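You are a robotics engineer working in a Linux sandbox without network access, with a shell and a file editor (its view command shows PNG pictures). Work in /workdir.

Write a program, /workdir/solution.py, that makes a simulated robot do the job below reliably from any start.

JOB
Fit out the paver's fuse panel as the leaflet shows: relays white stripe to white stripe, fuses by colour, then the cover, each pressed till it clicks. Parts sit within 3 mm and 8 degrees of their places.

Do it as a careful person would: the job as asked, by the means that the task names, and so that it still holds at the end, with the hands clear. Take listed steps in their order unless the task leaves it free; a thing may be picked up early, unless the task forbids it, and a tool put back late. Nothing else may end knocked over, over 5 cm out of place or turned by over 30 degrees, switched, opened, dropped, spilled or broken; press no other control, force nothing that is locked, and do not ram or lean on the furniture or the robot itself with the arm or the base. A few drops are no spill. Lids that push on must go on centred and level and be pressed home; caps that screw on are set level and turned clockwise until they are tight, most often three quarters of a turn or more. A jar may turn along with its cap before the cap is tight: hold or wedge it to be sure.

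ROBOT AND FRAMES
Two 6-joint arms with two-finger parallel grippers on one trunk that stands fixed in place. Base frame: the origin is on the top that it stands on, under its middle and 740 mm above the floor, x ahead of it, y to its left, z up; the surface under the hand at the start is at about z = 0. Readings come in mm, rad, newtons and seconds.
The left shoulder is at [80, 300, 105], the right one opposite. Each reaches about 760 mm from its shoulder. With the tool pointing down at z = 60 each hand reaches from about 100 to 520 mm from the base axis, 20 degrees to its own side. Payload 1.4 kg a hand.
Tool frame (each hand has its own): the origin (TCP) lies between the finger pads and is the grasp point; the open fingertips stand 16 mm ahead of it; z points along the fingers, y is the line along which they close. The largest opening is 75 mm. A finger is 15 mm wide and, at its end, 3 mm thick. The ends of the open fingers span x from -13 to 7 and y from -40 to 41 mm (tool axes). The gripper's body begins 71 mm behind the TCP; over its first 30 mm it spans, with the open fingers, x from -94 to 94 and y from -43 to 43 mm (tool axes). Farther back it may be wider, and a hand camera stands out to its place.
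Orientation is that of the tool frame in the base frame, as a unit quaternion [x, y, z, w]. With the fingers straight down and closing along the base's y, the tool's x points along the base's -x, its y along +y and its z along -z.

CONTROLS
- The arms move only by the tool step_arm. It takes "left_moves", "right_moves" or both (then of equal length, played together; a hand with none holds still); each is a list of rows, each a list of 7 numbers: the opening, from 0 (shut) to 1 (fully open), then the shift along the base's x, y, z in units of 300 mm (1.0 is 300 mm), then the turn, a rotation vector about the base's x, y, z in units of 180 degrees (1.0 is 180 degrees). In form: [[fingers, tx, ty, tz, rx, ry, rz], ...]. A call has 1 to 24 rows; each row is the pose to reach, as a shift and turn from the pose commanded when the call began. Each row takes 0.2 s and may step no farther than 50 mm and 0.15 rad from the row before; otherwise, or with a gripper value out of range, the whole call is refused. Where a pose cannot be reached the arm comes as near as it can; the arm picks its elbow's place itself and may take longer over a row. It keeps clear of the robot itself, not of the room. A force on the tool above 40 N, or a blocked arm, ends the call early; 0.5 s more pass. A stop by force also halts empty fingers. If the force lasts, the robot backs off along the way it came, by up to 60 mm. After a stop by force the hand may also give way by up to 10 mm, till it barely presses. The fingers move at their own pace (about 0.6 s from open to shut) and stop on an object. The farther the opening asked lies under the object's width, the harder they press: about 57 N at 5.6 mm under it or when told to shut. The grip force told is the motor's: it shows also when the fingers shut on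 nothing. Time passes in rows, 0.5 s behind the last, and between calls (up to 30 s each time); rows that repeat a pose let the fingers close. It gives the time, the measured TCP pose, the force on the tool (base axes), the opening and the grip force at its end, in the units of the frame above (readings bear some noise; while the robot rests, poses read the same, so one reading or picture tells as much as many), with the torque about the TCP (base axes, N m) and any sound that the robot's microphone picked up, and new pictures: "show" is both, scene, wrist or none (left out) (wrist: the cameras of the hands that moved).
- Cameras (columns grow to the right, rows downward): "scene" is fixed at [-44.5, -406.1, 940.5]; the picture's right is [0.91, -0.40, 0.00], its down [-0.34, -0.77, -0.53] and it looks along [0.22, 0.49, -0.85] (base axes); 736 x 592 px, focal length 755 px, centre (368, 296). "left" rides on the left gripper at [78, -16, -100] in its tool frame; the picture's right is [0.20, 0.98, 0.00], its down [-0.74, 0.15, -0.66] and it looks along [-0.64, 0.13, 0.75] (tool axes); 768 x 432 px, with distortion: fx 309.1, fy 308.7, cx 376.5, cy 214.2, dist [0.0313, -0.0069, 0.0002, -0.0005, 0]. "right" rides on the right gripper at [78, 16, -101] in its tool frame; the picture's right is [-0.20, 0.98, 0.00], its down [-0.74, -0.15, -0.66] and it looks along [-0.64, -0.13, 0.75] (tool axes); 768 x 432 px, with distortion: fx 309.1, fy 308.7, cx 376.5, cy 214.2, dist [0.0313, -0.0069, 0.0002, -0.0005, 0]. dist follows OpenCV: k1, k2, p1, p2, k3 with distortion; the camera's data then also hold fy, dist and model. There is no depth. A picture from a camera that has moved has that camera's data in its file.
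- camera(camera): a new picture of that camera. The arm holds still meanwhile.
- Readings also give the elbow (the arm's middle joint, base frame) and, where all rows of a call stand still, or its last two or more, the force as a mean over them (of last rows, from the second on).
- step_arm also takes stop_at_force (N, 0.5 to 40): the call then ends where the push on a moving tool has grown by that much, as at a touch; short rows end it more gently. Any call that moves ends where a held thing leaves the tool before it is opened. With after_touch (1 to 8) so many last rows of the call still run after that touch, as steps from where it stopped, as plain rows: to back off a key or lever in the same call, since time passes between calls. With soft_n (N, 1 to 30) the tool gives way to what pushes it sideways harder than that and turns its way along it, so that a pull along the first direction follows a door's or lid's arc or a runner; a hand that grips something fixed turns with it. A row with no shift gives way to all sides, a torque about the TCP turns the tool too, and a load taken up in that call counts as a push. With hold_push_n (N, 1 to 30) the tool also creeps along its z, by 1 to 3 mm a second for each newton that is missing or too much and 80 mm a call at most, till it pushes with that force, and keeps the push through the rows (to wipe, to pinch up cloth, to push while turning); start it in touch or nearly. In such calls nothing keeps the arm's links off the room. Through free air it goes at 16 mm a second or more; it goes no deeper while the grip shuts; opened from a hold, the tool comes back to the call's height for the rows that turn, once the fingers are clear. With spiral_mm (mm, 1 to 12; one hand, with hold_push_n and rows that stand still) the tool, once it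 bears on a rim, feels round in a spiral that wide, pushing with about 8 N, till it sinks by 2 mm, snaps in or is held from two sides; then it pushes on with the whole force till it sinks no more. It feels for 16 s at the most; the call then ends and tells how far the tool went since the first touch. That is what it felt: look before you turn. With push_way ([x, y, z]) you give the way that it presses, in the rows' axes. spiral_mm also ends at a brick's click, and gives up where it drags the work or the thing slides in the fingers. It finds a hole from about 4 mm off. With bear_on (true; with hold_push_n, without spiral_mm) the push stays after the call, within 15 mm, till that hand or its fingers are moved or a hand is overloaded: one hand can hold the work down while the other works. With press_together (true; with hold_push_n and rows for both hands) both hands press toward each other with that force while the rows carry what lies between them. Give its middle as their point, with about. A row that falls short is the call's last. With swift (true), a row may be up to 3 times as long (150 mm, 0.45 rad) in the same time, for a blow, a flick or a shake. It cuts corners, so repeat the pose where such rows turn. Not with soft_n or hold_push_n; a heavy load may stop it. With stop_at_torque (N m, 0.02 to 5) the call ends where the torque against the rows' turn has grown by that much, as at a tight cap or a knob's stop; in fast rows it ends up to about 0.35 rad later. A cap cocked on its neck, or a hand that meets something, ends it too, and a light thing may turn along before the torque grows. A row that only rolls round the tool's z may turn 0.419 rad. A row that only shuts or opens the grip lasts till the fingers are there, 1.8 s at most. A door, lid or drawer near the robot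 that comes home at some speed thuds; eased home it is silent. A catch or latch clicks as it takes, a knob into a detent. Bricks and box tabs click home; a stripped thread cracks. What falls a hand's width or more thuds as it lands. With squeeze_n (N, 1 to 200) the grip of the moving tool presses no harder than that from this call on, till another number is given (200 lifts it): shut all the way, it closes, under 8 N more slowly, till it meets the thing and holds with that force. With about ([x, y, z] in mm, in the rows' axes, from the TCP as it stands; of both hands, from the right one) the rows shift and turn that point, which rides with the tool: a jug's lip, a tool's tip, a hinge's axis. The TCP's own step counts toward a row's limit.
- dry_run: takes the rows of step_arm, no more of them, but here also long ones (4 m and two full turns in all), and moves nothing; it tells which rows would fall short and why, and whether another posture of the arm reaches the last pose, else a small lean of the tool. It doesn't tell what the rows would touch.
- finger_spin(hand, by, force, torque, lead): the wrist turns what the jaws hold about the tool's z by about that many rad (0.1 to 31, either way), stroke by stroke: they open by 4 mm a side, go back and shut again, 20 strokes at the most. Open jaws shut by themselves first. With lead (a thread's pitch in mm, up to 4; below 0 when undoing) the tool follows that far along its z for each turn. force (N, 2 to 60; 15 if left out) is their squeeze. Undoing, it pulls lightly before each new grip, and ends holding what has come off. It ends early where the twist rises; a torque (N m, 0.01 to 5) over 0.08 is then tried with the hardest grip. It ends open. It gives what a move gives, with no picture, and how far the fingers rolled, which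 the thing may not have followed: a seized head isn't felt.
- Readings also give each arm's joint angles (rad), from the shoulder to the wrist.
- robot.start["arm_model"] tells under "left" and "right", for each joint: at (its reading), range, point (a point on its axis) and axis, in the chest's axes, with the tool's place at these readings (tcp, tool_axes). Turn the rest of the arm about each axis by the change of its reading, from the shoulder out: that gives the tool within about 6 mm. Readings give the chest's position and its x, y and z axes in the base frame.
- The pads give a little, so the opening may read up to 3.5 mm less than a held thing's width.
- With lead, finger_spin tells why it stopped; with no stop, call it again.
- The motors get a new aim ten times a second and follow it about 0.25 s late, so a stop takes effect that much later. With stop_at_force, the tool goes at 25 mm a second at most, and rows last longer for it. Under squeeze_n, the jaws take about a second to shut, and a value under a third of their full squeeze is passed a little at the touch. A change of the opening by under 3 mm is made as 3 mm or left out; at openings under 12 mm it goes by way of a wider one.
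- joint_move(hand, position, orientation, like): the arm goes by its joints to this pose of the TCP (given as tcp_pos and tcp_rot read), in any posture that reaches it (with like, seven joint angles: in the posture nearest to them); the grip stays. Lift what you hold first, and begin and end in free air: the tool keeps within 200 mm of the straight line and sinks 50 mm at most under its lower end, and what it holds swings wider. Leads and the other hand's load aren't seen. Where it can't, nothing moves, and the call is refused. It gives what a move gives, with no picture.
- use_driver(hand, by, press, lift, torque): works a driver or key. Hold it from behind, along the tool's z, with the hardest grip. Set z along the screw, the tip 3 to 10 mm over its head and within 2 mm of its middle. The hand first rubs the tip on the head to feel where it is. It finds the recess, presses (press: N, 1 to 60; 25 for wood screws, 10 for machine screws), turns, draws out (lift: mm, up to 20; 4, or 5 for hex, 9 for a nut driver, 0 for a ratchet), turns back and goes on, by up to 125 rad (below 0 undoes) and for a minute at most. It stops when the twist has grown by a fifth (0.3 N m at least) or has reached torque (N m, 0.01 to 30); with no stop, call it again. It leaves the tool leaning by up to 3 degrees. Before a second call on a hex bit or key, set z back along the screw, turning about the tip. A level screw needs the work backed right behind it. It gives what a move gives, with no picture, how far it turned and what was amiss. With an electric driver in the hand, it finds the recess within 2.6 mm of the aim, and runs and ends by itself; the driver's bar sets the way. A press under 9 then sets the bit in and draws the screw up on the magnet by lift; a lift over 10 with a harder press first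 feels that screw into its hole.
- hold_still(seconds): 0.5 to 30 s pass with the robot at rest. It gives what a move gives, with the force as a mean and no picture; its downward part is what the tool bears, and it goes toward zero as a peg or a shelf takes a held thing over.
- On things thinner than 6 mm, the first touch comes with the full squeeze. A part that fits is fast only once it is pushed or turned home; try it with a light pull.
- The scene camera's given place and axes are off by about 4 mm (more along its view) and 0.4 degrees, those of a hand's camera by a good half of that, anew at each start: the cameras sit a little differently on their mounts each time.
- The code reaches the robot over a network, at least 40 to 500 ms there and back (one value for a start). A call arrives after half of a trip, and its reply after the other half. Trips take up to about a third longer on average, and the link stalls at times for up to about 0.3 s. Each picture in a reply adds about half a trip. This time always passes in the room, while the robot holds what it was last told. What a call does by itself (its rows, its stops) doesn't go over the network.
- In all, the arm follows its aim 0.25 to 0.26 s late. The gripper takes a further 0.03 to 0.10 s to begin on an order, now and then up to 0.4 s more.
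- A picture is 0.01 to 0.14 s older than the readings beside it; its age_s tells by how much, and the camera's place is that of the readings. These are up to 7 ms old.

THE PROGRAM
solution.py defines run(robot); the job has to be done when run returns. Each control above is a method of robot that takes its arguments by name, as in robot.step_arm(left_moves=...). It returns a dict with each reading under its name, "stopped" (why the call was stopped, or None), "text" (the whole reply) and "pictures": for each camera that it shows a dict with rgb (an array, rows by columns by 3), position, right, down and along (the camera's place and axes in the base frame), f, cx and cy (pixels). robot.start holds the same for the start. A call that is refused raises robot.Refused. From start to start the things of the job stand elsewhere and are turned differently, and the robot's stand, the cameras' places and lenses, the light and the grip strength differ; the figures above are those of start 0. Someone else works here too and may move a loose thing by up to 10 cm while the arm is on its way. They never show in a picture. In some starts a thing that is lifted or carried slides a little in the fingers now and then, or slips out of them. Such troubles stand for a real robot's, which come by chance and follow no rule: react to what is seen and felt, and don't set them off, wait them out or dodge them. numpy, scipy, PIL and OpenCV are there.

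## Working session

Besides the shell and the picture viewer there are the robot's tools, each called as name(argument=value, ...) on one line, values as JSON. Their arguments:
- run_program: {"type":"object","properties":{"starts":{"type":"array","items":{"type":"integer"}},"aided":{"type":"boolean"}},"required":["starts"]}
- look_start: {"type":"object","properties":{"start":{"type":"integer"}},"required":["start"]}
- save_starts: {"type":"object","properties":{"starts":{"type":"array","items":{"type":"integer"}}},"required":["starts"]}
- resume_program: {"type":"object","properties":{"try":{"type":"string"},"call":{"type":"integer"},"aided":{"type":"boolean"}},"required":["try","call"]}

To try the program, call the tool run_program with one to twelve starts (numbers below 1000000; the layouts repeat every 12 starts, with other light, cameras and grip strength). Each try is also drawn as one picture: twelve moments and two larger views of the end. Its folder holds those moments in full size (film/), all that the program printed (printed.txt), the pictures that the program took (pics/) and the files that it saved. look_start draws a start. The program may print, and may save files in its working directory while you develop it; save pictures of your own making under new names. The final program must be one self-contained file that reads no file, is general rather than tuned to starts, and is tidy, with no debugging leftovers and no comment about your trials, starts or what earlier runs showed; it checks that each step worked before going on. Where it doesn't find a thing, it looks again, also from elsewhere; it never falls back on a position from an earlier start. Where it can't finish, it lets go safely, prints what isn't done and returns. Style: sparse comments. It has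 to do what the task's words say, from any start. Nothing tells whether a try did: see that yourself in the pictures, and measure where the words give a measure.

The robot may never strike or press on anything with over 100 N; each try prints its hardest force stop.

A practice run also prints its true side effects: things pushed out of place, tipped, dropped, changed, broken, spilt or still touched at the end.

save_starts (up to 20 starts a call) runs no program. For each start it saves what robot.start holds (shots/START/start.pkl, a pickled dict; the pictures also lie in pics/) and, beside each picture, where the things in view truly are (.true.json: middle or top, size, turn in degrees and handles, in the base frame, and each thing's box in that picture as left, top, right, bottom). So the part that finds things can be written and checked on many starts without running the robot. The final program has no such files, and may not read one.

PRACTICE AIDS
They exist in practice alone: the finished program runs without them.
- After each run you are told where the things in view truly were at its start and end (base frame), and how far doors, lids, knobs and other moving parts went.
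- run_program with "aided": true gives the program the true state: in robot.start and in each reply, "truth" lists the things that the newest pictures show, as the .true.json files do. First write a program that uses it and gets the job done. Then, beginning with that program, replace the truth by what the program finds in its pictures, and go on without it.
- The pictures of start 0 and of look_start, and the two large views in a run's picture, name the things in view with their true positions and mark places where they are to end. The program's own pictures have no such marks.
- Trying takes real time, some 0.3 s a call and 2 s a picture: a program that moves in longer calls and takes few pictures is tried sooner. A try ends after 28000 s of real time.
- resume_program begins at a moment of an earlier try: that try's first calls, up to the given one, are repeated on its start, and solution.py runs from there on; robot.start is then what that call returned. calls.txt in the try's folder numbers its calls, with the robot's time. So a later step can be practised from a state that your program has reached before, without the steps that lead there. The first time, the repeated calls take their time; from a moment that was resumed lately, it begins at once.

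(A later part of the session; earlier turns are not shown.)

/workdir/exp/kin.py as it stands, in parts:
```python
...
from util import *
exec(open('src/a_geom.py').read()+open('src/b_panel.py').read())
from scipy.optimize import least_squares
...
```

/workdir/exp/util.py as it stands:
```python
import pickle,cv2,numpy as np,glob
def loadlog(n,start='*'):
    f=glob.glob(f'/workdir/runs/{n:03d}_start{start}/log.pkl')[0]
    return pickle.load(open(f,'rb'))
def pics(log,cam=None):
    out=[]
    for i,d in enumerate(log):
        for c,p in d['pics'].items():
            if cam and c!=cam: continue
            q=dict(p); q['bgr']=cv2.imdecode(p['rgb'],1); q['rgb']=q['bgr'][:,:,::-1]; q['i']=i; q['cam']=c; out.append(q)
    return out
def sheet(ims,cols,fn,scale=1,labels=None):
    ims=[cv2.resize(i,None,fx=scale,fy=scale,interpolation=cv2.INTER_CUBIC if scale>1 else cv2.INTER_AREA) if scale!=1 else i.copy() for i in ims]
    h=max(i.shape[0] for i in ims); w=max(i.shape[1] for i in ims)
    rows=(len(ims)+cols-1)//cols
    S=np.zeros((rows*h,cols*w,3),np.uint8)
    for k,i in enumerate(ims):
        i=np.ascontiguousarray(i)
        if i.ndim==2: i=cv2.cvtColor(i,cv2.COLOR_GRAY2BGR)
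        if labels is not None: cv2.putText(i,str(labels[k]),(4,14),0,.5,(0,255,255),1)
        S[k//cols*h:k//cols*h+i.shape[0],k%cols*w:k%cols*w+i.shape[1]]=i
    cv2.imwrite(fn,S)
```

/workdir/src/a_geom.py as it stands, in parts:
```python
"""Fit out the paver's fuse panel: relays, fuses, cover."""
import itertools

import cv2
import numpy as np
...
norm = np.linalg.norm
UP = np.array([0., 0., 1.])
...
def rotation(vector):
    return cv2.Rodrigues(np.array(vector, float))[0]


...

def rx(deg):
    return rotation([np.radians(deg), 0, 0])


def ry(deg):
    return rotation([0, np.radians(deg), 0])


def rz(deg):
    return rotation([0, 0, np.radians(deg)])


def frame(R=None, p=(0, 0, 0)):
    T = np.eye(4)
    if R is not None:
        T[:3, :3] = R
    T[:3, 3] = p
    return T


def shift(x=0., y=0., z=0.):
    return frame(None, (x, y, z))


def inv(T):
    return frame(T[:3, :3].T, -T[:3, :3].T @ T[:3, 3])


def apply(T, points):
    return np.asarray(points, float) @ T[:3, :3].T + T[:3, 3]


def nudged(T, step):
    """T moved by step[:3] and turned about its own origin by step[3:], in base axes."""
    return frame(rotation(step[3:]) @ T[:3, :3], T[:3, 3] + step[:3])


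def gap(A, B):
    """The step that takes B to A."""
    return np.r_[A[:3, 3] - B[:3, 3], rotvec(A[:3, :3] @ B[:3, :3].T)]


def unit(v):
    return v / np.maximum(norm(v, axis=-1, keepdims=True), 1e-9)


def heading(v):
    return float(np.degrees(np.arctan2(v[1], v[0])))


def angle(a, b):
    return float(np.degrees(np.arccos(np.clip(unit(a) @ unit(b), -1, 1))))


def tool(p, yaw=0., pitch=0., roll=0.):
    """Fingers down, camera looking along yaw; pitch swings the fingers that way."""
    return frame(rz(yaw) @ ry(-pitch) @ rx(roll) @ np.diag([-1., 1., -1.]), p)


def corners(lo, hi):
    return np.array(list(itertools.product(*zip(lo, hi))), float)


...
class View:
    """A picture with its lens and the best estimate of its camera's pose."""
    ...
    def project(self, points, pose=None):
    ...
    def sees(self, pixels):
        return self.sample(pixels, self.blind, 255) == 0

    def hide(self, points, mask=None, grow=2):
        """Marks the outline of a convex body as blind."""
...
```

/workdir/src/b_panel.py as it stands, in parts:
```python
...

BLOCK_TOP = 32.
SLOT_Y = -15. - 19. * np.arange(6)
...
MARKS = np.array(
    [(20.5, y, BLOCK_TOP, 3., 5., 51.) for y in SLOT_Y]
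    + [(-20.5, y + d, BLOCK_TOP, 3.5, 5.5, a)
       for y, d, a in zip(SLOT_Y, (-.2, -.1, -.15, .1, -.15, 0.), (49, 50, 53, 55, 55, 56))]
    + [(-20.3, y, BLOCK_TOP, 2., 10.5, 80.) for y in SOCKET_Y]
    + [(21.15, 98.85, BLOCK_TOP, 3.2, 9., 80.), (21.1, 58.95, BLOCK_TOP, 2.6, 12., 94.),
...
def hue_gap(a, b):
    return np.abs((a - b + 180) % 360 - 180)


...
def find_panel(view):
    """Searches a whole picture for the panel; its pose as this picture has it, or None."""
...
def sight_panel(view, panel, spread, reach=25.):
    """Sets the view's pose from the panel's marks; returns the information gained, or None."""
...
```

View /workdir/v/a.png

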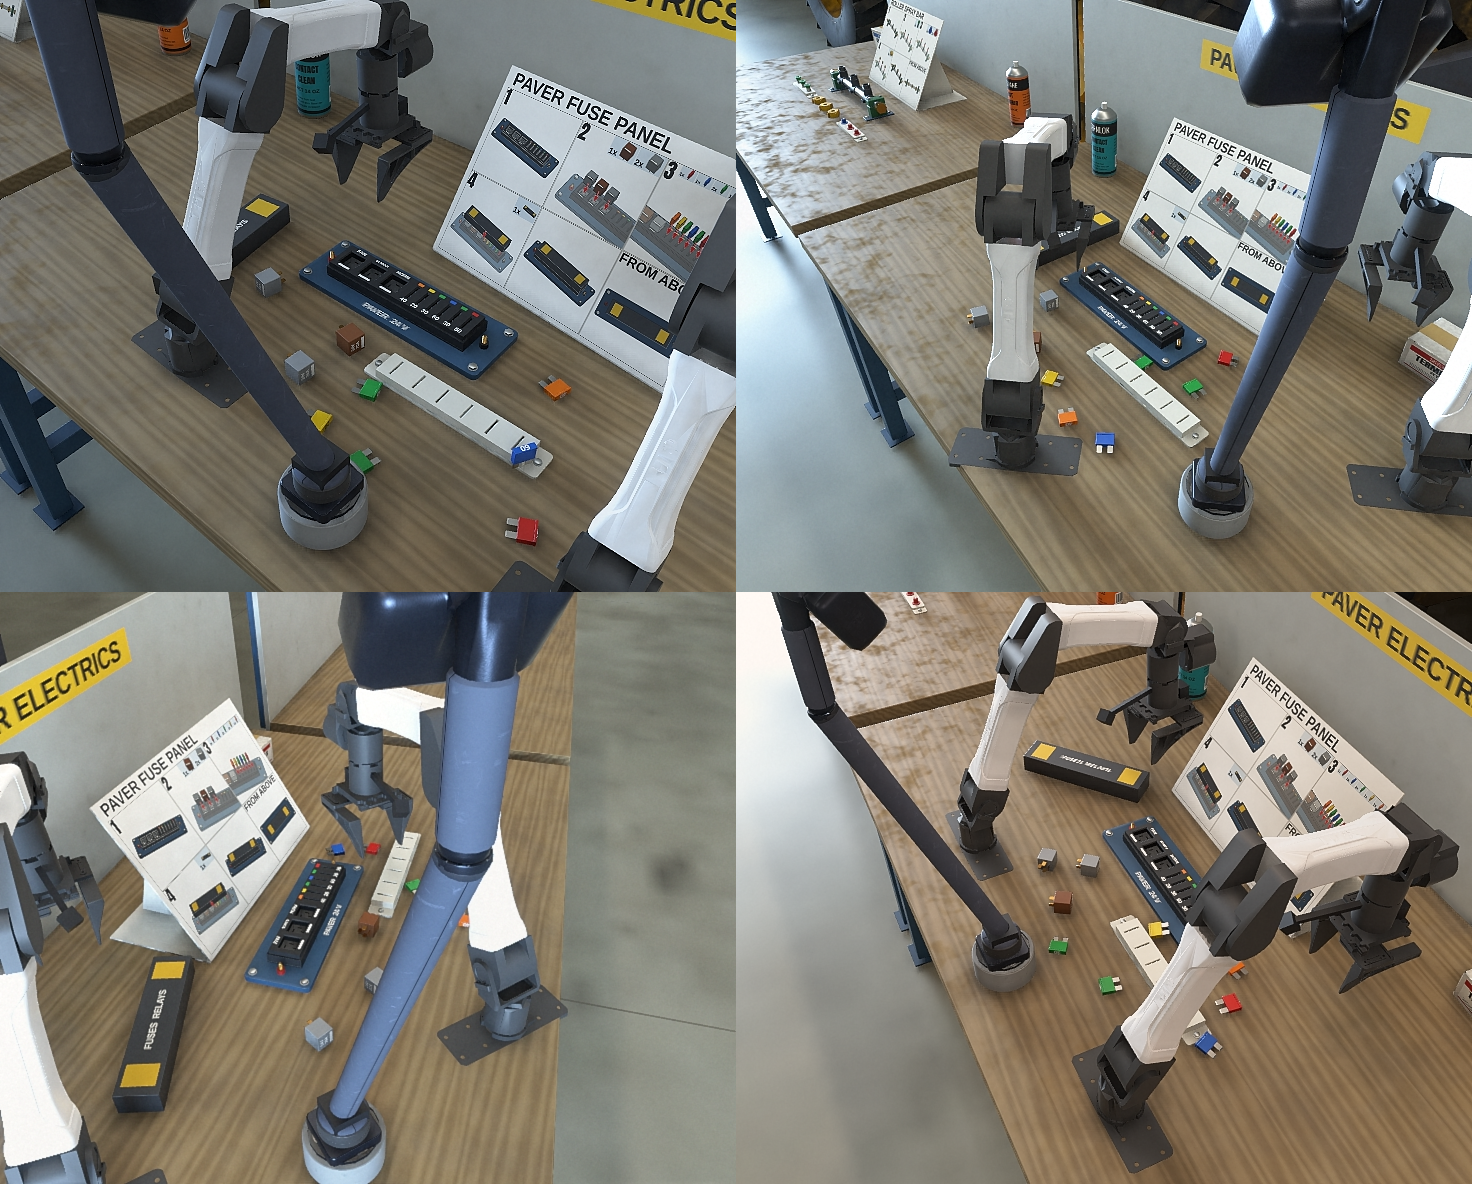

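```bash
cd /workdir && python - <<'EOF'
s=open('src/a_geom.py').read()
s=s.replace('''def rx(deg):
    return rotation([np.radians(deg), 0, 0])


def ry(deg):
    return rotation([0, np.radians(deg), 0])


def rz(deg):
    return rotation([0, 0, np.radians(deg)])
''','''def cos_sin(deg):
    return math.cos(math.radians(deg)), math.sin(math.radians(deg))


def rx(deg):
    c, s = cos_sin(deg)
    return np.array([[1, 0, 0], [0, c, -s], [0, s, c]])


def ry(deg):
    c, s = cos_sin(deg)
    return np.array([[c, 0, s], [0, 1, 0], [-s, 0, c]])


def rz(deg):
    c, s = cos_sin(deg)
    return np.array([[c, -s, 0], [s, c, 0], [0, 0, 1]])


def wrap(deg):
    return (deg + 180) % 360 - 180
''').replace('import itertools\n','import itertools\nimport math\n')
s=s.replace("return float(np.degrees(np.arctan2(v[1], v[0])))","return math.degrees(math.atan2(v[1], v[0]))")
open('src/a_geom.py','w').write(s)
s=open('src/b_panel.py').read().replace('BLOCK_TOP = 32.','BLOCK_TOP = 36.').replace('np.abs((a - b + 180) % 360 - 180)','np.abs(wrap(a - b))')
open('src/b_panel.py','w').write(s)
EOF
cat > src/c_arm.py <<'EOF'


# ---------------------------------------------------------------- the arms
# Joint angles are in degrees. Poses are true poses in the panel's frame unless they are called read.

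JOINTS = [0, 1, 3, 4, 5, 6]
WRIST = np.array([-44., 0., -166.3])
FOREARM = np.array([-60., 0., 245.])
PLAY = np.array([.3, 1.15, 1.05, 1.2, 1., .8])
STIFFNESS = np.array([80., 80., 80., 10., 10., 10.]) * np.radians(1)

# What sets the true arm apart from its readings: joint zeros, backlash, sag, base and camera mount.
ZERO, LASH, SAG, BASE, MOUNT = slice(0, 6), slice(6, 12), slice(12, 18), slice(18, 24), slice(24, 30)
FAULTS = np.r_[np.zeros(6), -.2, -.08, -.02, -.06, -.11, -.08, 0, .04, .03, .4, .65, 0, np.zeros(12)]
FAULT_SPREAD = np.r_[.5, .7, .9, 3, 2.5, 3.5, [.02] * 6, .001, .03, .06, .08, .1, .001,
                     30, 30, 8, .012, .016, .08, 2.5, 2.5, 2.5, .004, .004, .004]


def chain(q, side):
    """The tool's read pose, and the places and axes of the joints."""
    R1 = rz(-side * q[0])
    R2, R3, R4 = R1 @ ry(q[1]), R1 @ ry(q[1] + q[2]), R1 @ ry(q[1] + q[2] + q[3])
    R6 = R4 @ rx(side * (90 - q[4])) @ rz(-side * q[5])
    foot = np.array([60., 300. * side, 105.])
    shoulder = foot + 20 * R1[:, 0]
    elbow = shoulder + 264 * R2[:, 2]
    knuckle = elbow + R3 @ FOREARM
    wrist = knuckle + 74 * R4[:, 2]
    axes = [-side * UP, R1[:, 1], R1[:, 1], R1[:, 1], -side * R4[:, 0], -side * R6[:, 2]]
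    return frame(R6, wrist - R6 @ WRIST), np.array([foot, shoulder, elbow, knuckle, wrist, wrist]), np.array(axes)


def joints_for(T, side):
    """The inverse of chain, with the elbow up, or None."""
    wrist = apply(T, WRIST) - (60., 300. * side, 105.)
    swing = heading(wrist)
    R = rz(-swing) @ T[:3, :3]
    lean = heading((R[2, 2], R[0, 2]))
    roll = math.degrees(math.asin(min(1., max(-1., R[1, 2]))))
    spin = heading((rx(roll) @ ry(-lean) @ R)[:, 0])
    c, s = cos_sin(lean)
    out, up = math.hypot(wrist[0], wrist[1]) - 20 - 74 * s, wrist[2] - 74 * c
    length = math.hypot(FOREARM[0], FOREARM[2])
    bend = (out ** 2 + up ** 2 - 264 ** 2 - length ** 2) / (2 * 264 * length)
    if abs(bend) > .97:
        return None
    q1 = heading((up, out)) - heading((264 + length * bend, length * math.sqrt(1 - bend ** 2)))
    q2 = math.degrees(math.acos(bend)) - heading(FOREARM[[2, 0]])
    return np.array([-side * swing, q1, q2, wrap(lean - q1 - q2), 90 + side * roll, -side * spin])


def jacobian(places, axes, point):
    return np.vstack([np.cross(axes, point - places).T, axes.T])


def gravity_torque(q, side):
    T, places, axes = chain(q, side)
    links = np.array([places[1:3].mean(0), places[2:4].mean(0), places[4], apply(T, (-44, 0, -100))])
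    weight = 9.81e-3 * np.array([1.47, .98, .87, .9]) * (np.arange(6)[:, None] <= [1, 2, 3, 5])
    lever = weight @ links - weight.sum(1)[:, None] * places
    return axes[:, 1] * lever[:, 0] - axes[:, 0] * lever[:, 1]


class Arm:
    """One arm: its calibration, and moves that allow for the play in its soft joints."""

    def __init__(self, robot, name):
        self.robot, self.name, self.side = robot, name, 1 if name == 'left' else -1
        self.limits = np.degrees(np.array(robot.start['arm_model'][name]['range'])[JOINTS])
        self.stand = np.eye(4)
        self.faults = FAULTS.copy()
        self.sightings = []
        self.opening = 1.
        self.aim = None
        self.take(robot.start)
        self.mount = inv(self.read) @ View(robot.start['pictures'][name]).read
        self.start = self.q
        self.aim = self.q
        self.play = np.array([PLAY, PLAY])
        self.lost = True

    def take(self, reply):
        self.reply = reply
        self.read = frame(Rotation.from_quat(reply[self.name + '_tcp_rot']).as_matrix(), reply[self.name + '_tcp_pos'])
        self.q = np.degrees(np.array(reply[self.name + '_joint angles'])[JOINTS])
        solved = joints_for(self.read, self.side)
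        if solved is not None and np.abs(solved - self.q).max() < .5:
            self.q = (self.q + solved) / 2
        self.width = reply[self.name + '_width']
        self.drive = np.zeros(6) if self.aim is None else np.tanh((self.aim - self.q) / .23)
        return reply

    def base(self):
        foot = self.stand @ shift(60., 300. * self.side)
        return nudged(foot, self.faults[BASE]) @ shift(-60., -300. * self.side)

    def slack(self, q, drive):
        f = self.faults
        return f[ZERO] + f[LASH] * drive + f[SAG] * gravity_torque(q, self.side)

    def pose(self, q=None, drive=0.):
        if q is None:
            q, drive = self.q, self.drive
        return self.base() @ chain(q + self.slack(q, drive), self.side)[0]

    def eye(self):
        return nudged(self.mount, self.faults[MOUNT])

    def solve(self, T, margin=3.):
        """The joint readings that put the tool at T, or None."""
        true = joints_for(inv(self.base()) @ T, self.side)
        if true is None:
            return None
        q = true - self.slack(true - self.faults[ZERO], 0.)
        return q if (q > self.limits[:, 0] + margin).all() and (q < self.limits[:, 1] - margin).all() else None

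    def predict(self, q, drive):
        """The camera's pose, and how it changes with each fault."""
        base, (T, places, axes) = self.base(), chain(q + self.slack(q, drive), self.side)
        camera = base @ T @ self.eye()
        J = jacobian(apply(base, places), axes @ base[:3, :3].T, camera[:3, 3]) * np.radians(1)
        whole = np.eye(6)
        whole[:3, 3:] = np.cross(np.eye(3), camera[:3, 3] - apply(base, (60., 300. * self.side, 0))).T
        mount = np.kron(np.eye(2), (base @ T)[:3, :3])
        return camera, np.hstack([J, J * drive, J * gravity_torque(q, self.side), whole, mount])

    def calibrate(self):
        hold = np.diag(FAULT_SPREAD ** -2.)
        for _ in range(3):
            H, g = hold.copy(), hold @ (FAULTS - self.faults)
            for view in self.sightings:
                camera, F = self.predict(view.q, view.drive)
                miss = gap(view.sighted, camera)
                weight = view.weight / (1 + miss @ view.weight @ miss / 40 * (len(self.sightings) > 4))
                H += F.T @ weight @ F
                g += F.T @ weight @ miss
            self.faults += np.linalg.solve(H, g)
        self.doubt = np.linalg.inv(H)

    def reset(self):
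        """Makes the commanded pose known again; only in free air."""
        T = chain(self.q, self.side)[0]
        self.aim = self.q
        self.take(self.robot.joint_move(
            hand=self.name, position=T[:3, 3].tolist(), orientation=Rotation.from_matrix(T[:3, :3]).as_quat().tolist(),
            like=np.insert(np.radians(self.q), 2, 0.).tolist()))
        self.lost = False

    def send(self, aims, hold=1, show=None, **options):
        """Commands a run of joint angles; returns False where it was stopped."""
        rows, last = [], self.aim
        for aim in aims:
            aim = np.clip(aim, self.limits[:, 0] + .3, self.limits[:, 1] - .3)
            for count in itertools.count(1):
                part = np.linspace(last, aim, count + 1)
                poses = [chain(a, self.side)[0] for a in part]
                steps = np.array([gap(b, a) for a, b in zip(poses, poses[1:])])
                if norm(steps[:, :3], axis=1).max() < 48 and norm(steps[:, 3:], axis=1).max() < .145:
                    break
            rows += list(part[1:])
            last = aim
        rows += [last] * hold
        while rows:
            start = chain(self.aim, self.side)[0]
            steps = [gap(chain(a, self.side)[0], start) for a in rows[:24]]
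            count = next((k for k, s in enumerate(steps) if norm(s[3:]) > 2.8), len(steps))
            moves = [[self.opening, *map(float, s[:3] / 300), *map(float, s[3:] / np.pi)] for s in steps[:count]]
            self.aim, rows = rows[count - 1], rows[count:]
            if show and not rows:
                options['show'] = show
            if self.take(self.robot.step_arm(**{self.name + '_moves': moves}, **options))['stopped']:
                self.aim, self.lost = self.q, True
                return False
        return True

    def lead(self, path, gain=1.):
        """Aims that drag each joint along a path through its play."""
        aims, last, offset = [], self.q, self.aim - self.q
        for q in path:
            moves = np.abs(q - last) > .06
            way = np.sign(q - last)
            offset = np.where(moves, gain * np.where(way > 0, self.play[0], -self.play[1]) + self.faults[LASH] * -way, offset)
            last = np.where(moves, q, last)
            aims.append(last + offset)
        return aims

    def line(self, T, pace, turn=5.):
        """Joint angles along a straight line to T, or None."""
        start = self.pose()
        step = gap(T, start)
        count = math.ceil(max(norm(step[:3]) / pace, np.degrees(norm(step[3:])) / turn, 1))
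        path = [self.solve(nudged(start, step * k / count), 0.) for k in range(1, count + 1)]
        return None if any(q is None for q in path) else path

    def slide(self, T, pace=15., **options):
        path = self.line(T, pace)
        return path is not None and self.send(self.lead(path), **options)

    def grip(self, width, hold=4, **options):
        self.opening = float(np.clip(width / 75., 0, 1))
        return self.send([], hold, **options)

    def view(self):
        """The picture of the last reply, or a new one."""
        pictures = self.reply.get('pictures') or {}
        if self.name not in pictures:
            pictures = self.robot.camera(camera=self.name)['pictures']
        view = View(pictures[self.name])
        view.arm, view.q, view.drive, view.width = self, self.q, self.drive, self.width
        view.pose = self.pose() @ self.eye()
        return view
EOF
cat > dev_tail.py <<'EOF'


# ================================================================ development recorder
import pickle, traceback, os, sys, time


class Recorder:
    def __init__(s, robot, replay=None):
        s.r, s.log, s.Refused = robot, [], robot.Refused
        s.replay = replay or []
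        s.start = s.rec('start', {}, s.unpack(s.replay[0]) if s.replay else robot.start)

    @staticmethod
    def unpack(d):
        r = {k: v for k, v in d.items() if k not in ('pics', 'call', 'notes', 'refused')}
        r['pictures'] = {c: dict(p, rgb=cv2.imdecode(p['rgb'], 1)[:, :, ::-1].copy()) for c, p in d['pics'].items()}
        return r

    def rec(s, name, kw, r):
        d = {k: v for k, v in r.items() if k != 'pictures'}
        d['pics'] = {c: {k: (v if k != 'rgb' else cv2.imencode('.png', v[:, :, ::-1])[1]) for k, v in p.items()}
                     for c, p in (r.get('pictures') or {}).items()}
        d['call'] = (name, kw); d['notes'] = {}
        s.log.append(d)
        return r

    def __getattr__(s, name):
        def call(**kw):
            if len(s.log) < len(s.replay):
                d = s.replay[len(s.log)]
                if d['call'][0] != name: print('REPLAY DIVERGES', len(s.log), name, d['call'][0])
                if 'refused' in d:
                    s.log.append(d); raise s.Refused(d['refused'])
                return s.rec(name, kw, s.unpack(d))
            try:
                r = getattr(s.r, name)(**kw)
            except s.Refused as e:
                s.rec(name, kw, {'refused': str(e)}); print('REFUSED', len(s.log) - 1, name, e)
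                raise
            if r.get('stopped'): print('  [%d] STOPPED' % len(s.log), r['stopped'])
            return s.rec(name, kw, r)
        return call


def note(**kw):
    REC.log[-1]['notes'].update(kw)


def say(*a):
    print('[%d]' % (len(REC.log) - 1), *['%.2f' % x if isinstance(x, float) else x for x in a])


np.set_printoptions(precision=2, suppress=True, linewidth=170)
_run = run
RESUME = None


def run(robot):
    global REC
    replay = None
    if RESUME:
        replay = pickle.load(open(RESUME[0], 'rb'))[:RESUME[1] + 1]
    REC = Recorder(robot, replay)
    try:
        _run(REC)
    except BaseException:
        traceback.print_exc(file=sys.stdout)
    finally:
        pickle.dump(REC.log, open('log.pkl', 'wb'))
        print('calls', len(REC.log), 'pics', sum(len(d['pics']) for d in REC.log), 'cpu %.0f' % time.process_time())
EOF
cat > build.py <<'EOF'
import sys,glob
# usage: build.py final | dev [extra.py ...] [run:start:call]
mode=sys.argv[1]; extra=[a for a in sys.argv[2:] if a.endswith('.py')]; res=[a for a in sys.argv[2:] if ':' in a]
s=''.join(open(f).read() for f in sorted(glob.glob('/workdir/src/*.py')))+''.join('\n'+open(f).read() for f in extra)
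if mode=='final':
    s=''.join(l for l in s.splitlines(True) if not l.strip().startswith(('say(','note(')))
else:
    s+=open('/workdir/dev_tail.py').read()
    if res:
        n,st,c=res[0].split(':'); s=s.replace('RESUME = None',"RESUME = ('/workdir/runs/%03d_start%s/log.pkl', %s)"%(int(n),st,c))
open('/workdir/solution.py','w').write(s)
print(len(s.splitlines()),'lines')
EOF
cat > exp/lib.py <<'EOF'
import sys,time,glob; sys.path.insert(0,'/workdir/exp')
from util import *
for f in sorted(glob.glob('/workdir/src/*.py')): exec(compile(open(f).read(),f,'exec'))
np.set_printoptions(precision=2,suppress=True,linewidth=170)
def say(*a): print(*['%.2f' % x if isinstance(x, float) else x for x in a])
def note(**k): pass
EOF
python - <<'EOF'
exec(open('/workdir/exp/lib.py').read())
L=loadlog(5,13)
for d in L[1:200:40]:
  for h,sg in (('left',1),('right',-1)):
    q=np.degrees(np.array(d[h+'_joint angles'])[JOINTS]); T=frame(Rotation.from_quat(d[h+'_tcp_rot']).as_matrix(),d[h+'_tcp_pos'])
    print(gap(chain(q,sg)[0],T), joints_for(T,sg)-q, gravity_torque(q,sg))
print(L[0]['arm_model']['right']['range'])
t=time.time()
for i in range(1000): joints_for(T,sg)
print(time.time()-t); t=time.time()
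for i in range(1000): gravity_torque(q,sg)
print(time.time()-t)
EOF
```

```text
[ 0.15 -0.21 -0.44 -0.   -0.    0.  ] [-0.03  0.   -0.1   0.12  0.02 -0.06] [-0.    4.38  5.65  0.12  0.01 -0.  ]
[ 0.08 -0.04 -0.42 -0.   -0.   -0.  ] [-0.02  0.01 -0.1   0.11 -0.08 -0.08] [ 0.    9.47  5.56 -0.01  0.01 -0.  ]
[-0.18 -0.3   0.12 -0.    0.    0.  ] [-0.01  0.    0.02  0.    0.07 -0.06] [-0.    9.12  5.8   0.21  0.01  0.  ]
[ 0.19 -0.25 -0.53 -0.    0.   -0.  ] [ 0.04 -0.13  0.06 -0.02 -0.02 -0.07] [ 0.    9.47  5.56 -0.01  0.01  0.  ]
[-0.06 -0.18  0.01  0.   -0.   -0.  ] [-0.06 -0.01  0.01  0.01 -0.07 -0.01] [-0.    9.09  5.77  0.17  0.    0.  ]
[ 0.19 -0.25 -0.53 -0.    0.   -0.  ] [ 0.04 -0.13  0.06 -0.02 -0.02 -0.07] [ 0.    9.47  5.56 -0.01  0.01  0.  ]
[-0.26  0.32 -0.3   0.    0.   -0.  ] [-0.02 -0.01 -0.07 -0.   -0.1   0.1 ] [-0.    4.45  5.66  0.11 -0.    0.  ]
[-0.18  0.09 -0.28 -0.    0.    0.  ] [-0.05 -0.08  0.04 -0.05 -0.01  0.09] [ 0.    7.53  6.12  0.53 -0.03 -0.  ]
[ 0.24  0.06  0.28  0.    0.   -0.  ] [ 0.01 -0.08  0.13 -0.07  0.    0.06] [ 0.    4.39  5.66  0.11 -0.   -0.  ]
[ 0.12 -0.27 -0.42 -0.   -0.   -0.  ] [-0.02 -0.02 -0.07  0.02 -0.16 -0.07] [ 0.   11.35  5.62  0.07 -0.01 -0.  ]
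[[-2.58309, 3.01942], [-1.53589, 2.05949], [0.0, 0.0], [0.03491, 3.05433], [-1.53589, 1.53589], [0.03491, 3.10669], [-2.05949, 2.05949]]
0.016001224517822266
0.05068373680114746
```

```bash
cd /workdir && python - <<'EOF'
s=open('src/c_arm.py').read()
def rep(a,b,n=1):
    global s
    assert s.count(a)>=1,a
    s=s.replace(a,b)
rep('''PLAY = np.array([.3, 1.15, 1.05, 1.2, 1., .8])
''','''BACKLASH = np.array([.2, .08, .02, .06, .11, .08])
PLAY = np.array([.3, 1.15, 1.05, 1.2, 1., .8]) + BACKLASH
''')
rep('''joint zeros, backlash, sag, base and camera mount.
ZERO, LASH, SAG, BASE, MOUNT = slice(0, 6), slice(6, 12), slice(12, 18), slice(18, 24), slice(24, 30)
FAULTS = np.r_[np.zeros(6), -.2, -.08, -.02, -.06, -.11, -.08, 0, .04, .03, .4, .65, 0, np.zeros(12)]
FAULT_SPREAD = np.r_[.5, .7, .9, 3, 2.5, 3.5, [.02] * 6, .001, .03, .06, .08, .1, .001,''','''joint zeros, sag, base and camera mount.
ZERO, SAG, BASE, MOUNT = slice(0, 6), slice(6, 12), slice(12, 18), slice(18, 24)
FAULTS = np.r_[np.zeros(6), 0, .04, .03, .4, .65, 0, np.zeros(12)]
FAULT_SPREAD = np.r_[.5, .7, .9, 3, 2.5, 3.5, .001, .03, .06, .08, .1, .001,''')
rep('''        self.width = reply[self.name + '_width']
        self.drive = np.zeros(6) if self.aim is None else np.tanh((self.aim - self.q) / .23)
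''','''        if self.aim is not None:
            self.q -= BACKLASH * np.tanh((self.aim - self.q) / .23)
        self.width = reply[self.name + '_width']
''')
rep('''    def slack(self, q, drive):
        f = self.faults
        return f[ZERO] + f[LASH] * drive + f[SAG] * gravity_torque(q, self.side)

    def pose(self, q=None, drive=0.):
        if q is None:
            q, drive = self.q, self.drive
        return self.base() @ chain(q + self.slack(q, drive), self.side)[0]
''','''    def slack(self, q):
        return self.faults[ZERO] + self.faults[SAG] * gravity_torque(q, self.side)

    def pose(self, q=None):
        q = self.q if q is None else q
        return self.base() @ chain(q + self.slack(q), self.side)[0]
''')
rep("self.slack(true - self.faults[ZERO], 0.)","self.slack(true - self.slack(true))")
rep("def predict(self, q, drive)","def predict(self, q)")
rep("self.slack(q, drive)","self.slack(q)")
rep("[J, J * drive, J *","[J, J *")
rep("self.predict(view.q, view.drive)","self.predict(view.q)")
rep(" + self.faults[LASH] * -way","")
rep("view.arm, view.q, view.drive, view.width = self, self.q, self.drive, self.width\n        view.pose = self.pose() @ self.eye()\n",
"""view.arm, view.q, view.width = self, self.q, self.width
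        view.pose = self.eye()
        for piece in hand_pieces(self.width):
            view.hide(piece, grow=3)
        view.pose = self.pose() @ self.eye()
""")
rep("        self.faults = FAULTS.copy()\n","        self.faults, self.doubt = FAULTS.copy(), np.diag(FAULT_SPREAD ** 2)\n")
rep('''class Arm:''','''def hand_pieces(width):
    """The two fingers and their rail as convex bodies in the tool's frame."""
    outline = [(5, 0, 16), (-8, 0, 16), (5, 3, 16), (-8, 3, 16), (5, 2, -53), (-72, 2, -53), (5, 23, -53),
               (-72, 23, -53), (5, 2, -66), (-80, 2, -66), (5, 23, -66), (-80, 23, -66)]
    finger = np.array(outline, float) + (0, width / 2, 0)
    return finger, finger * (1, -1, 1), corners((-90, -62, -90), (-2, 62, -63))


class Arm:''')
open('src/c_arm.py','w').write(s)
EOF
cat > src/d_room.py <<'EOF'


# ---------------------------------------------------------------- keeping clear

def box(T, lo, hi, radius=0.):
    lo, hi = np.array(lo, float), np.array(hi, float)
    return inv(T @ shift(*(lo + hi) / 2)), (hi - lo) / 2, radius


def rod(a, b, radius):
    along = unit(b - a)
    across = unit(np.cross(along, (.6, .7, .39)))
    return box(frame(np.c_[across, np.cross(along, across), along], a), (0, 0, 0), (0, 0, norm(b - a)), radius)


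def distance(points, boxes):
    """From each point to the nearest box; below zero inside."""
    T, half, radius = (np.array(column) for column in zip(*boxes))
    out = np.abs(points @ T[:, :3, :3].transpose(0, 2, 1) + T[:, None, :3, 3]) - half[:, None]
    return (norm(np.maximum(out, 0), axis=2) + np.minimum(out.max(2), 0) - radius[:, None]).min(0)


def hand_points(width, side):
    """Balls that outline a hand in its tool's frame: middles and radii."""
    points = []
    for z in (16, 10, 3, -6, -18, -32, -46, -62):
        back, thick = -10 - .93 * (16 - z), min(3 + .28 * (16 - z), 23)
        points += [(x, s * (width / 2 + y), z, 0) for x in np.linspace(back, 6, 3 + (16 - z) // 14)
                   for y in (0, thick) for s in (1, -1)]
    points += [(x, y, -80, 18) for x in (-77, -44, -11) for y in (-46, -15, 15, 46)]
    points += [(x, -16 * side * x / 78, -98, r) for x, r in ((25, 14), (50, 14), (78, 22))]
    points += [(-44, 0, z, 40) for z in (-115, -145, -175)]
    return np.array(points)


def arm_points(arm, q, width):
    T, places, _ = chain(q + arm.faults[ZERO], arm.side)
    hand = hand_points(width, arm.side)
    links = np.vstack([np.linspace(places[2], places[3], 6), (places[3] + places[4]) / 2])
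    return apply(arm.base(), np.vstack([apply(T, hand[:, :3]), links])), np.r_[hand[:, 3], np.full(7, 50.)]


def arm_boxes(arm):
    T, places, _ = chain(arm.q, arm.side)
    joints = apply(arm.base(), np.vstack([places[1:5], apply(T, (-44, 0, -80))]))
    return ([rod(a, b, 48.) for a, b in zip(joints, joints[1:])]
            + [box(arm.pose(), (-94, -62, -120), (98, 62, 16))])


def robot_boxes(stand):
    boxes = [box(stand, (0, 0, -50), (0, 0, 45), 54.), box(stand, (-150, -8, 0), (0, 8, 900), 24.)]
    for y in (300, -300):
        boxes += [box(stand, (60, y, 0), (60, y, 100), 48.), box(stand, (20, y - 102, -5), (100, y + 102, 4))]
    return boxes


def clearance(arm, q, width, boxes):
    points, radii = arm_points(arm, q, width)
    return (distance(points, boxes) - radii).min()


def route(arm, goal, boxes, margin):
    """Joint angles that lead to the goal clear of the boxes, or None."""
    reach = np.array([8., 8., 6., 5., 5., 3.])
    width = max(arm.width, 75 * arm.opening)
    margin = min([margin] + [clearance(arm, q, width, boxes) - 2 for q in (arm.q, goal)])

    def leg(a, b):
        path = np.linspace(a, b, math.ceil(norm((b - a) * reach) / 35) + 2)[1:]
        order = np.argsort(np.arange(len(path)) * .618 % 1)
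        return list(path) if all(clearance(arm, path[k], width, boxes) > margin for k in order) else None

    rng = np.random.default_rng(0)
    detours = [(0., 0.)] + [(-a, -b) for a in (0, 8, 16, 30, 45) for b in (0, 10, 20, 35) if a or b]
    vias = [np.array([0, a, b, -(a + b) / 2, 0, 0]) for a, b in sorted(detours, key=lambda d: -sum(d))]
    for via in vias + list(rng.normal(0, 1, (60, 6)) * (25, 25, 25, 20, 20, 20)):
        for shares in ((.5,), (.1, .9)):
            stops = [np.clip(arm.q + share * (goal - arm.q) + via, arm.limits[:, 0] + 3, arm.limits[:, 1] - 3)
                     for share in shares]
            path = []
            for a, b in zip([arm.q] + stops, stops + [goal]):
                part = leg(a, b)
                if part is None:
                    break
                path += part
            else:
                return path
    return None
EOF
cat > exp/e4.py <<'EOF'
TABLE=box(np.eye(4),(-2000,-2000,-500),(2000,2000,0))
PANEL=[box(np.eye(4),(-55,-165,0),(55,165,10)),box(np.eye(4),(-30,-142,0),(30,142,BLOCK_TOP))]
def sight(view,reach=25.,spread=(20,.1)):
    info=sight_panel(view,np.eye(4),np.repeat(spread,3),reach)
    if info is None: return False
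    arm=view.arm; pred=arm.predict(view.q)[0]
    view.sighted=view.pose; view.weight=np.linalg.inv(np.linalg.inv(info)+np.diag(np.repeat([.3,.0012],3)**2))
    g=gap(view.pose@inv(arm.eye()),pred@inv(arm.eye()))
    say('sight',arm.name,len(view.marks[0]),g[:3],np.degrees(g[3:]))
    arm.sightings.append(view); arm.calibrate()
    return True
def calibrate(arm,boxes,n=8):
    rng=np.random.default_rng(1); cands=[]
    v=View(arm.robot.start['pictures'][arm.name]); v.pose=arm.eye()
    for piece in hand_pieces(0): v.hide(piece,grow=15)
    for _ in range(3000):
        T=tool((rng.uniform(-150,-20),rng.uniform(-170,170),rng.uniform(95,190)),rng.uniform(-125,125),rng.uniform(-20,40),rng.uniform(-30,30))
        q=arm.solve(T,8)
        if q is None: continue
        v.pose=T@arm.eye()
        if v.sees(v.project(MARKS[:,:3])).sum()<17 or unit(v.pose[:3,3])[2]<.7: continue
        if clearance(arm,q,0,boxes)<35: continue
        cands.append(q)
        if len(cands)>=80: break
    say('cands',len(cands))
    noise=np.diag(np.repeat([.5,.002],3)**2)
    for k in range(n):
        def gain(q):
            F=arm.predict(q)[1]
            return np.linalg.slogdet(F@arm.doubt@F.T+noise)[1]-norm(q-arm.q)/150
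        if k==0: gain=lambda q: -norm(arm.pose(q)[:3,3]-(-80,0,190))-3*angle(arm.pose(q)[:3,2],-UP)
        q=cands.pop(int(np.argmax([gain(q) for q in cands])))
        path=route(arm,q,boxes,30)
        if path is None: say('no route'); continue
        arm.send(arm.lead(path),hold=3,show='wrist')
        v=arm.view()
        if not arm.sightings:
            T=find_panel(v)
            if T is None: say('no panel'); continue
            v.pose=inv(T)@v.pose
        if not sight(v): say('no sight')
    say('faults',arm.faults,'\n sd',np.sqrt(np.diag(arm.doubt)))
def startup(robot):
    arms=[Arm(robot,h) for h in ('left','right')]
    stand=inv(find_panel(View(robot.start['pictures']['scene'])))
    for arm in arms:
        arm.stand=stand; arm.reset(); arm.opening=0.
        arm.park=joints_for(shift(60,300*arm.side)@frame(rz(65*arm.side))@tool((190,0,210),0,15),arm.side)
        up=arm.q+[0,-22,0,22*.6,0,0]
        arm.send(arm.lead([up]),hold=0)
    boxes=[TABLE,*PANEL,*robot_boxes(stand),box(np.eye(4),(-400,-500,0),(200,500,45)),box(shift(60)@frame(ry(25)),(0,-420,-50),(300,260,320))]
    return arms,stand,boxes
EOF
cat > exp/e4run.py <<'EOF'
def run(robot):
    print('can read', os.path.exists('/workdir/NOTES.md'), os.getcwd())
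    arms,stand,boxes=startup(robot)
    L,R=arms
    R.send(R.lead(route(R,R.park,boxes+arm_boxes(L),20)))
    boxes=boxes+arm_boxes(R)
    calibrate(L,boxes,10)
    rng=np.random.default_rng(2); arm=L
    for k in range(12):
        T=tool((rng.uniform(-120,-60),rng.uniform(0,120),rng.uniform(75,90)),rng.uniform(-90,0),rng.uniform(0,10))
        q=arm.solve(T)
        if q is None: continue
        arm.send(arm.lead(route(arm,arm.solve(shift(0,0,20)@T),boxes,10)),hold=0)
        arm.slide(T,10,hold=2)
        out=[]
        for it in range(5):
            g=gap(arm.pose(),T); out.append('%.1f/%.1f'%(norm(g[:3]),np.degrees(norm(g[3:]))))
            note(goal=q,q=arm.q,aim=arm.aim)
            if it==4: break
            if k%2:
                e=q-arm.q
                arm.send([np.where(np.abs(e)>.08,q+np.sign(e)*PLAY*.9 if it==0 else np.where(np.sign(arm.aim-arm.q)==np.sign(e),arm.aim+e,q+np.sign(e)*PLAY*.8),arm.aim)],hold=2)
            elif it==0:
                arm.send([q+PLAY*a*(-1)**i for i,a in enumerate(np.linspace(1.6,.6,8)) for _ in range(2)]+[q],hold=1)
            else: arm.send([arm.aim+(q-arm.q)],hold=2)
        say(k,*out)
    T=tool((-130,230,40),-20,0)
    arm.send(arm.lead(route(arm,arm.solve(shift(0,0,40)@T),boxes,10)),hold=0)
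    arm.slide(T,10,hold=2)
    for z in (24,20,18,16,14,12,10,6,2,-4,-10,0,10,14,18,24,40):
        arm.send([arm.solve(shift(0,0,z-40)@T)+(arm.lead([arm.solve(shift(0,0,-9)@arm.pose())])[0]-arm.solve(shift(0,0,-9)@arm.pose()))*(0)],hold=2)
        say(z,arm.pose()[:3,3],arm.aim-arm.q,np.array(arm.reply['left_force']),np.array(arm.reply['left_moment']))
        note(q=arm.q,aim=arm.aim,press=z)
    arm.slide(shift(0,0,60)@T)
EOF
python build.py dev exp/e4.py exp/e4run.py
```

```text
796 lines
```

run_program(starts=[0], aided=true)

```text
start 0: the program ran to its end; ended at 184 s after 107 calls; force stops 0; side effects: none; picture: runs/006_start0/film.png
truly, at the start (base frame, mm): orange fuse middle [333.0, -101.0, 4.0], turned 75.0 degrees; yellow fuse middle [88.0, 98.0, 4.0], turned 103.0 degrees; green fuse middle [171.0, 84.0, 4.0], turned 107.0 degrees; blue fuse middle [198.0, -138.0, 22.0], turned 61.0 degrees; green fuse middle [81.0, 10.0, 4.0], turned -13.0 degrees; red fuse middle [124.0, -186.0, 4.0], turned 117.0 degrees; grey relay middle [232.0, 326.0, 14.0], turned -12.0 degrees; brown relay middle [219.0, 159.0, 14.0], turned 79.0 degrees; grey relay middle [135.0, 174.0, 14.0], turned 84.0 degrees; fuse panel cover middle [240.0, 436.0, 18.0], turned 8.0 degrees; terminals box middle [665.0, -330.0, 30.0], turned -95.0 degrees; fuse panel leaflet middle [534.0, -21.0, 133.0], turned -96.0 degrees; contact cleaner can middle [665.0, 650.0, 99.0], turned -70.0 degrees
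truly, at the end (base frame, mm): orange fuse middle [333.0, -101.0, 4.0], turned 75.0 degrees; yellow fuse middle [88.0, 98.0, 4.0], turned 103.0 degrees; green fuse middle [171.0, 84.0, 4.0], turned 107.0 degrees; blue fuse middle [198.0, -138.0, 22.0], turned 61.0 degrees; green fuse middle [81.0, 10.0, 4.0], turned -13.0 degrees; red fuse middle [124.0, -186.0, 4.0], turned 117.0 degrees; grey relay middle [232.0, 326.0, 14.0], turned -12.0 degrees; brown relay middle [219.0, 159.0, 14.0], turned 79.0 degrees; grey relay middle [135.0, 174.0, 14.0], turned 84.0 degrees; fuse panel cover middle [240.0, 436.0, 18.0], turned 8.0 degrees
 8.    0.01  0.02  0.08  2.5   2.5   2.5   0.    0.    0.  ]
[21] 0 2.3/0.6 1.6/0.2 1.6/0.2 1.7/0.2 1.3/0.2
[27] 1 1.9/0.6 1.8/0.3 1.6/0.2 0.9/0.2 0.5/0.2
[33] 2 2.7/0.7 2.0/0.3 1.9/0.2 1.8/0.2 1.9/0.3
[39] 3 2.6/0.7 0.9/0.2 0.8/0.1 0.8/0.2 0.9/0.2
[45] 4 2.0/0.5 2.0/0.4 1.8/0.3 1.9/0.4 1.8/0.4
[51] 5 2.2/0.6 0.8/0.2 1.0/0.3 0.5/0.3 0.5/0.3
[57] 6 2.9/0.9 0.9/0.1 0.6/0.1 0.6/0.2 0.5/0.2
[63] 7 2.2/0.7 1.0/0.1 0.9/0.1 0.4/0.1 1.2/0.2
[69] 8 3.0/0.8 2.5/0.5 2.4/0.5 2.3/0.5 2.3/0.5
[75] 9 2.7/0.5 2.7/0.6 0.9/0.1 0.8/0.2 1.2/0.3
[81] 10 1.9/0.6 2.1/0.5 2.3/0.6 2.1/0.6 1.7/0.4
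[87] 11 2.3/0.5 1.1/0.3 1.1/0.2 0.7/0.2 0.9/0.3
[90] 24 [-127.96  231.1    29.76] [ 0.19  0.74  0.98 -1.07  0.14  0.46] [-0.7  0.1  3.1] [-0.03  0.13  0.01]
[91] 20 [-128.92  231.29   25.77] [ 0.43  0.9   0.87 -1.19  0.21  0.51] [ 0.3 -0.9  3.5] [-0.04  0.11 -0.03]
[92] 18 [-128.83  231.22   23.41] [ 0.4   0.87  0.81 -1.09  0.21  0.48] [-0.8 -0.2  4.1] [-0.04  0.12  0.  ]
[93] 16 [-128.42  230.63   21.32] [ 0.05  0.79  0.82 -1.09  0.1   0.38] [0.9 0.9 3.2] [-0.02  0.13 -0.05]
[94] 14 [-128.71  230.95   19.86] [ 0.28  0.93  0.88 -1.25  0.21  0.52] [0.9 0.7 3.2] [-0.03  0.14 -0.02]
[95] 12 [-128.28  231.49   18.42] [ 0.36  0.97  1.   -1.3   0.14  0.45] [0.3 0.2 3.7] [-0.07  0.13  0.02]
[96] 10 [-128.8   231.35   16.77] [ 0.43  1.1   0.99 -1.48  0.21  0.51] [-0.4 -0.3  5.8] [-0.1   0.18 -0.02]
[97] 6 [-128.7   230.99   16.58] [ 0.29  1.55  1.61 -2.61  0.21  0.52] [ 0.3 -0.2 11. ] [-0.12  0.14 -0.03]
[98] 2 [-128.57  230.93   16.35] [ 0.26  2.07  2.2  -3.68  0.21  0.5 ] [-0.8  0.2 15.3] [-0.15  0.15 -0.03]
[99] -4 [-128.72  230.64   15.81] [ 0.09  2.79  3.03 -5.35  0.1   0.4 ] [ 0.4  0.1 20.9] [-0.15  0.18 -0.08]
[100] -10 [-130.66  230.08   13.73] [ 0.01  3.16  3.67 -7.08 -0.01  0.41] [ 1.6 -1.2 26.3] [-0.16  0.13 -0.1 ]
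[101] 0 [-128.94  231.54   16.36] [ 0.34  2.32  2.49 -4.25  0.02  0.38] [-0.3 -1.4 19.1] [-0.05 -0.11 -0.04]
[102] 10 [-128.72  231.04   16.88] [ 0.16  1.1   1.   -1.5   0.02  0.32] [ 1.3 -0.7  7.9] [-0.05 -0.09 -0.02]
[103] 14 [-129.17  231.56   16.89] [ 0.38  0.6   0.36 -0.42  0.02  0.35] [ 0.1 -0.9  4.8] [ 0.02 -0.17  0.02]
[104] 18 [-129.21  231.06   16.77] [ 0.17  0.1  -0.32  0.67 -0.03  0.33] [ 0.7 -0.6 -0.1] [ 0.04 -0.09  0.01]
[105] 24 [-132.05  230.1    17.3 ] [ 0.19 -0.6  -1.27  1.54 -0.01  0.34] [-1.  -0.1 -4.1] [ 0.09 -0.11  0.02]
[106] 40 [-132.84  230.37   32.18] [ 0.37 -0.73 -1.45  1.55 -0.02  0.34] [ 0.6 -1.1 -4. ] [ 0.07 -0.1   0.02]
calls 108 pics 13 cpu 3
```

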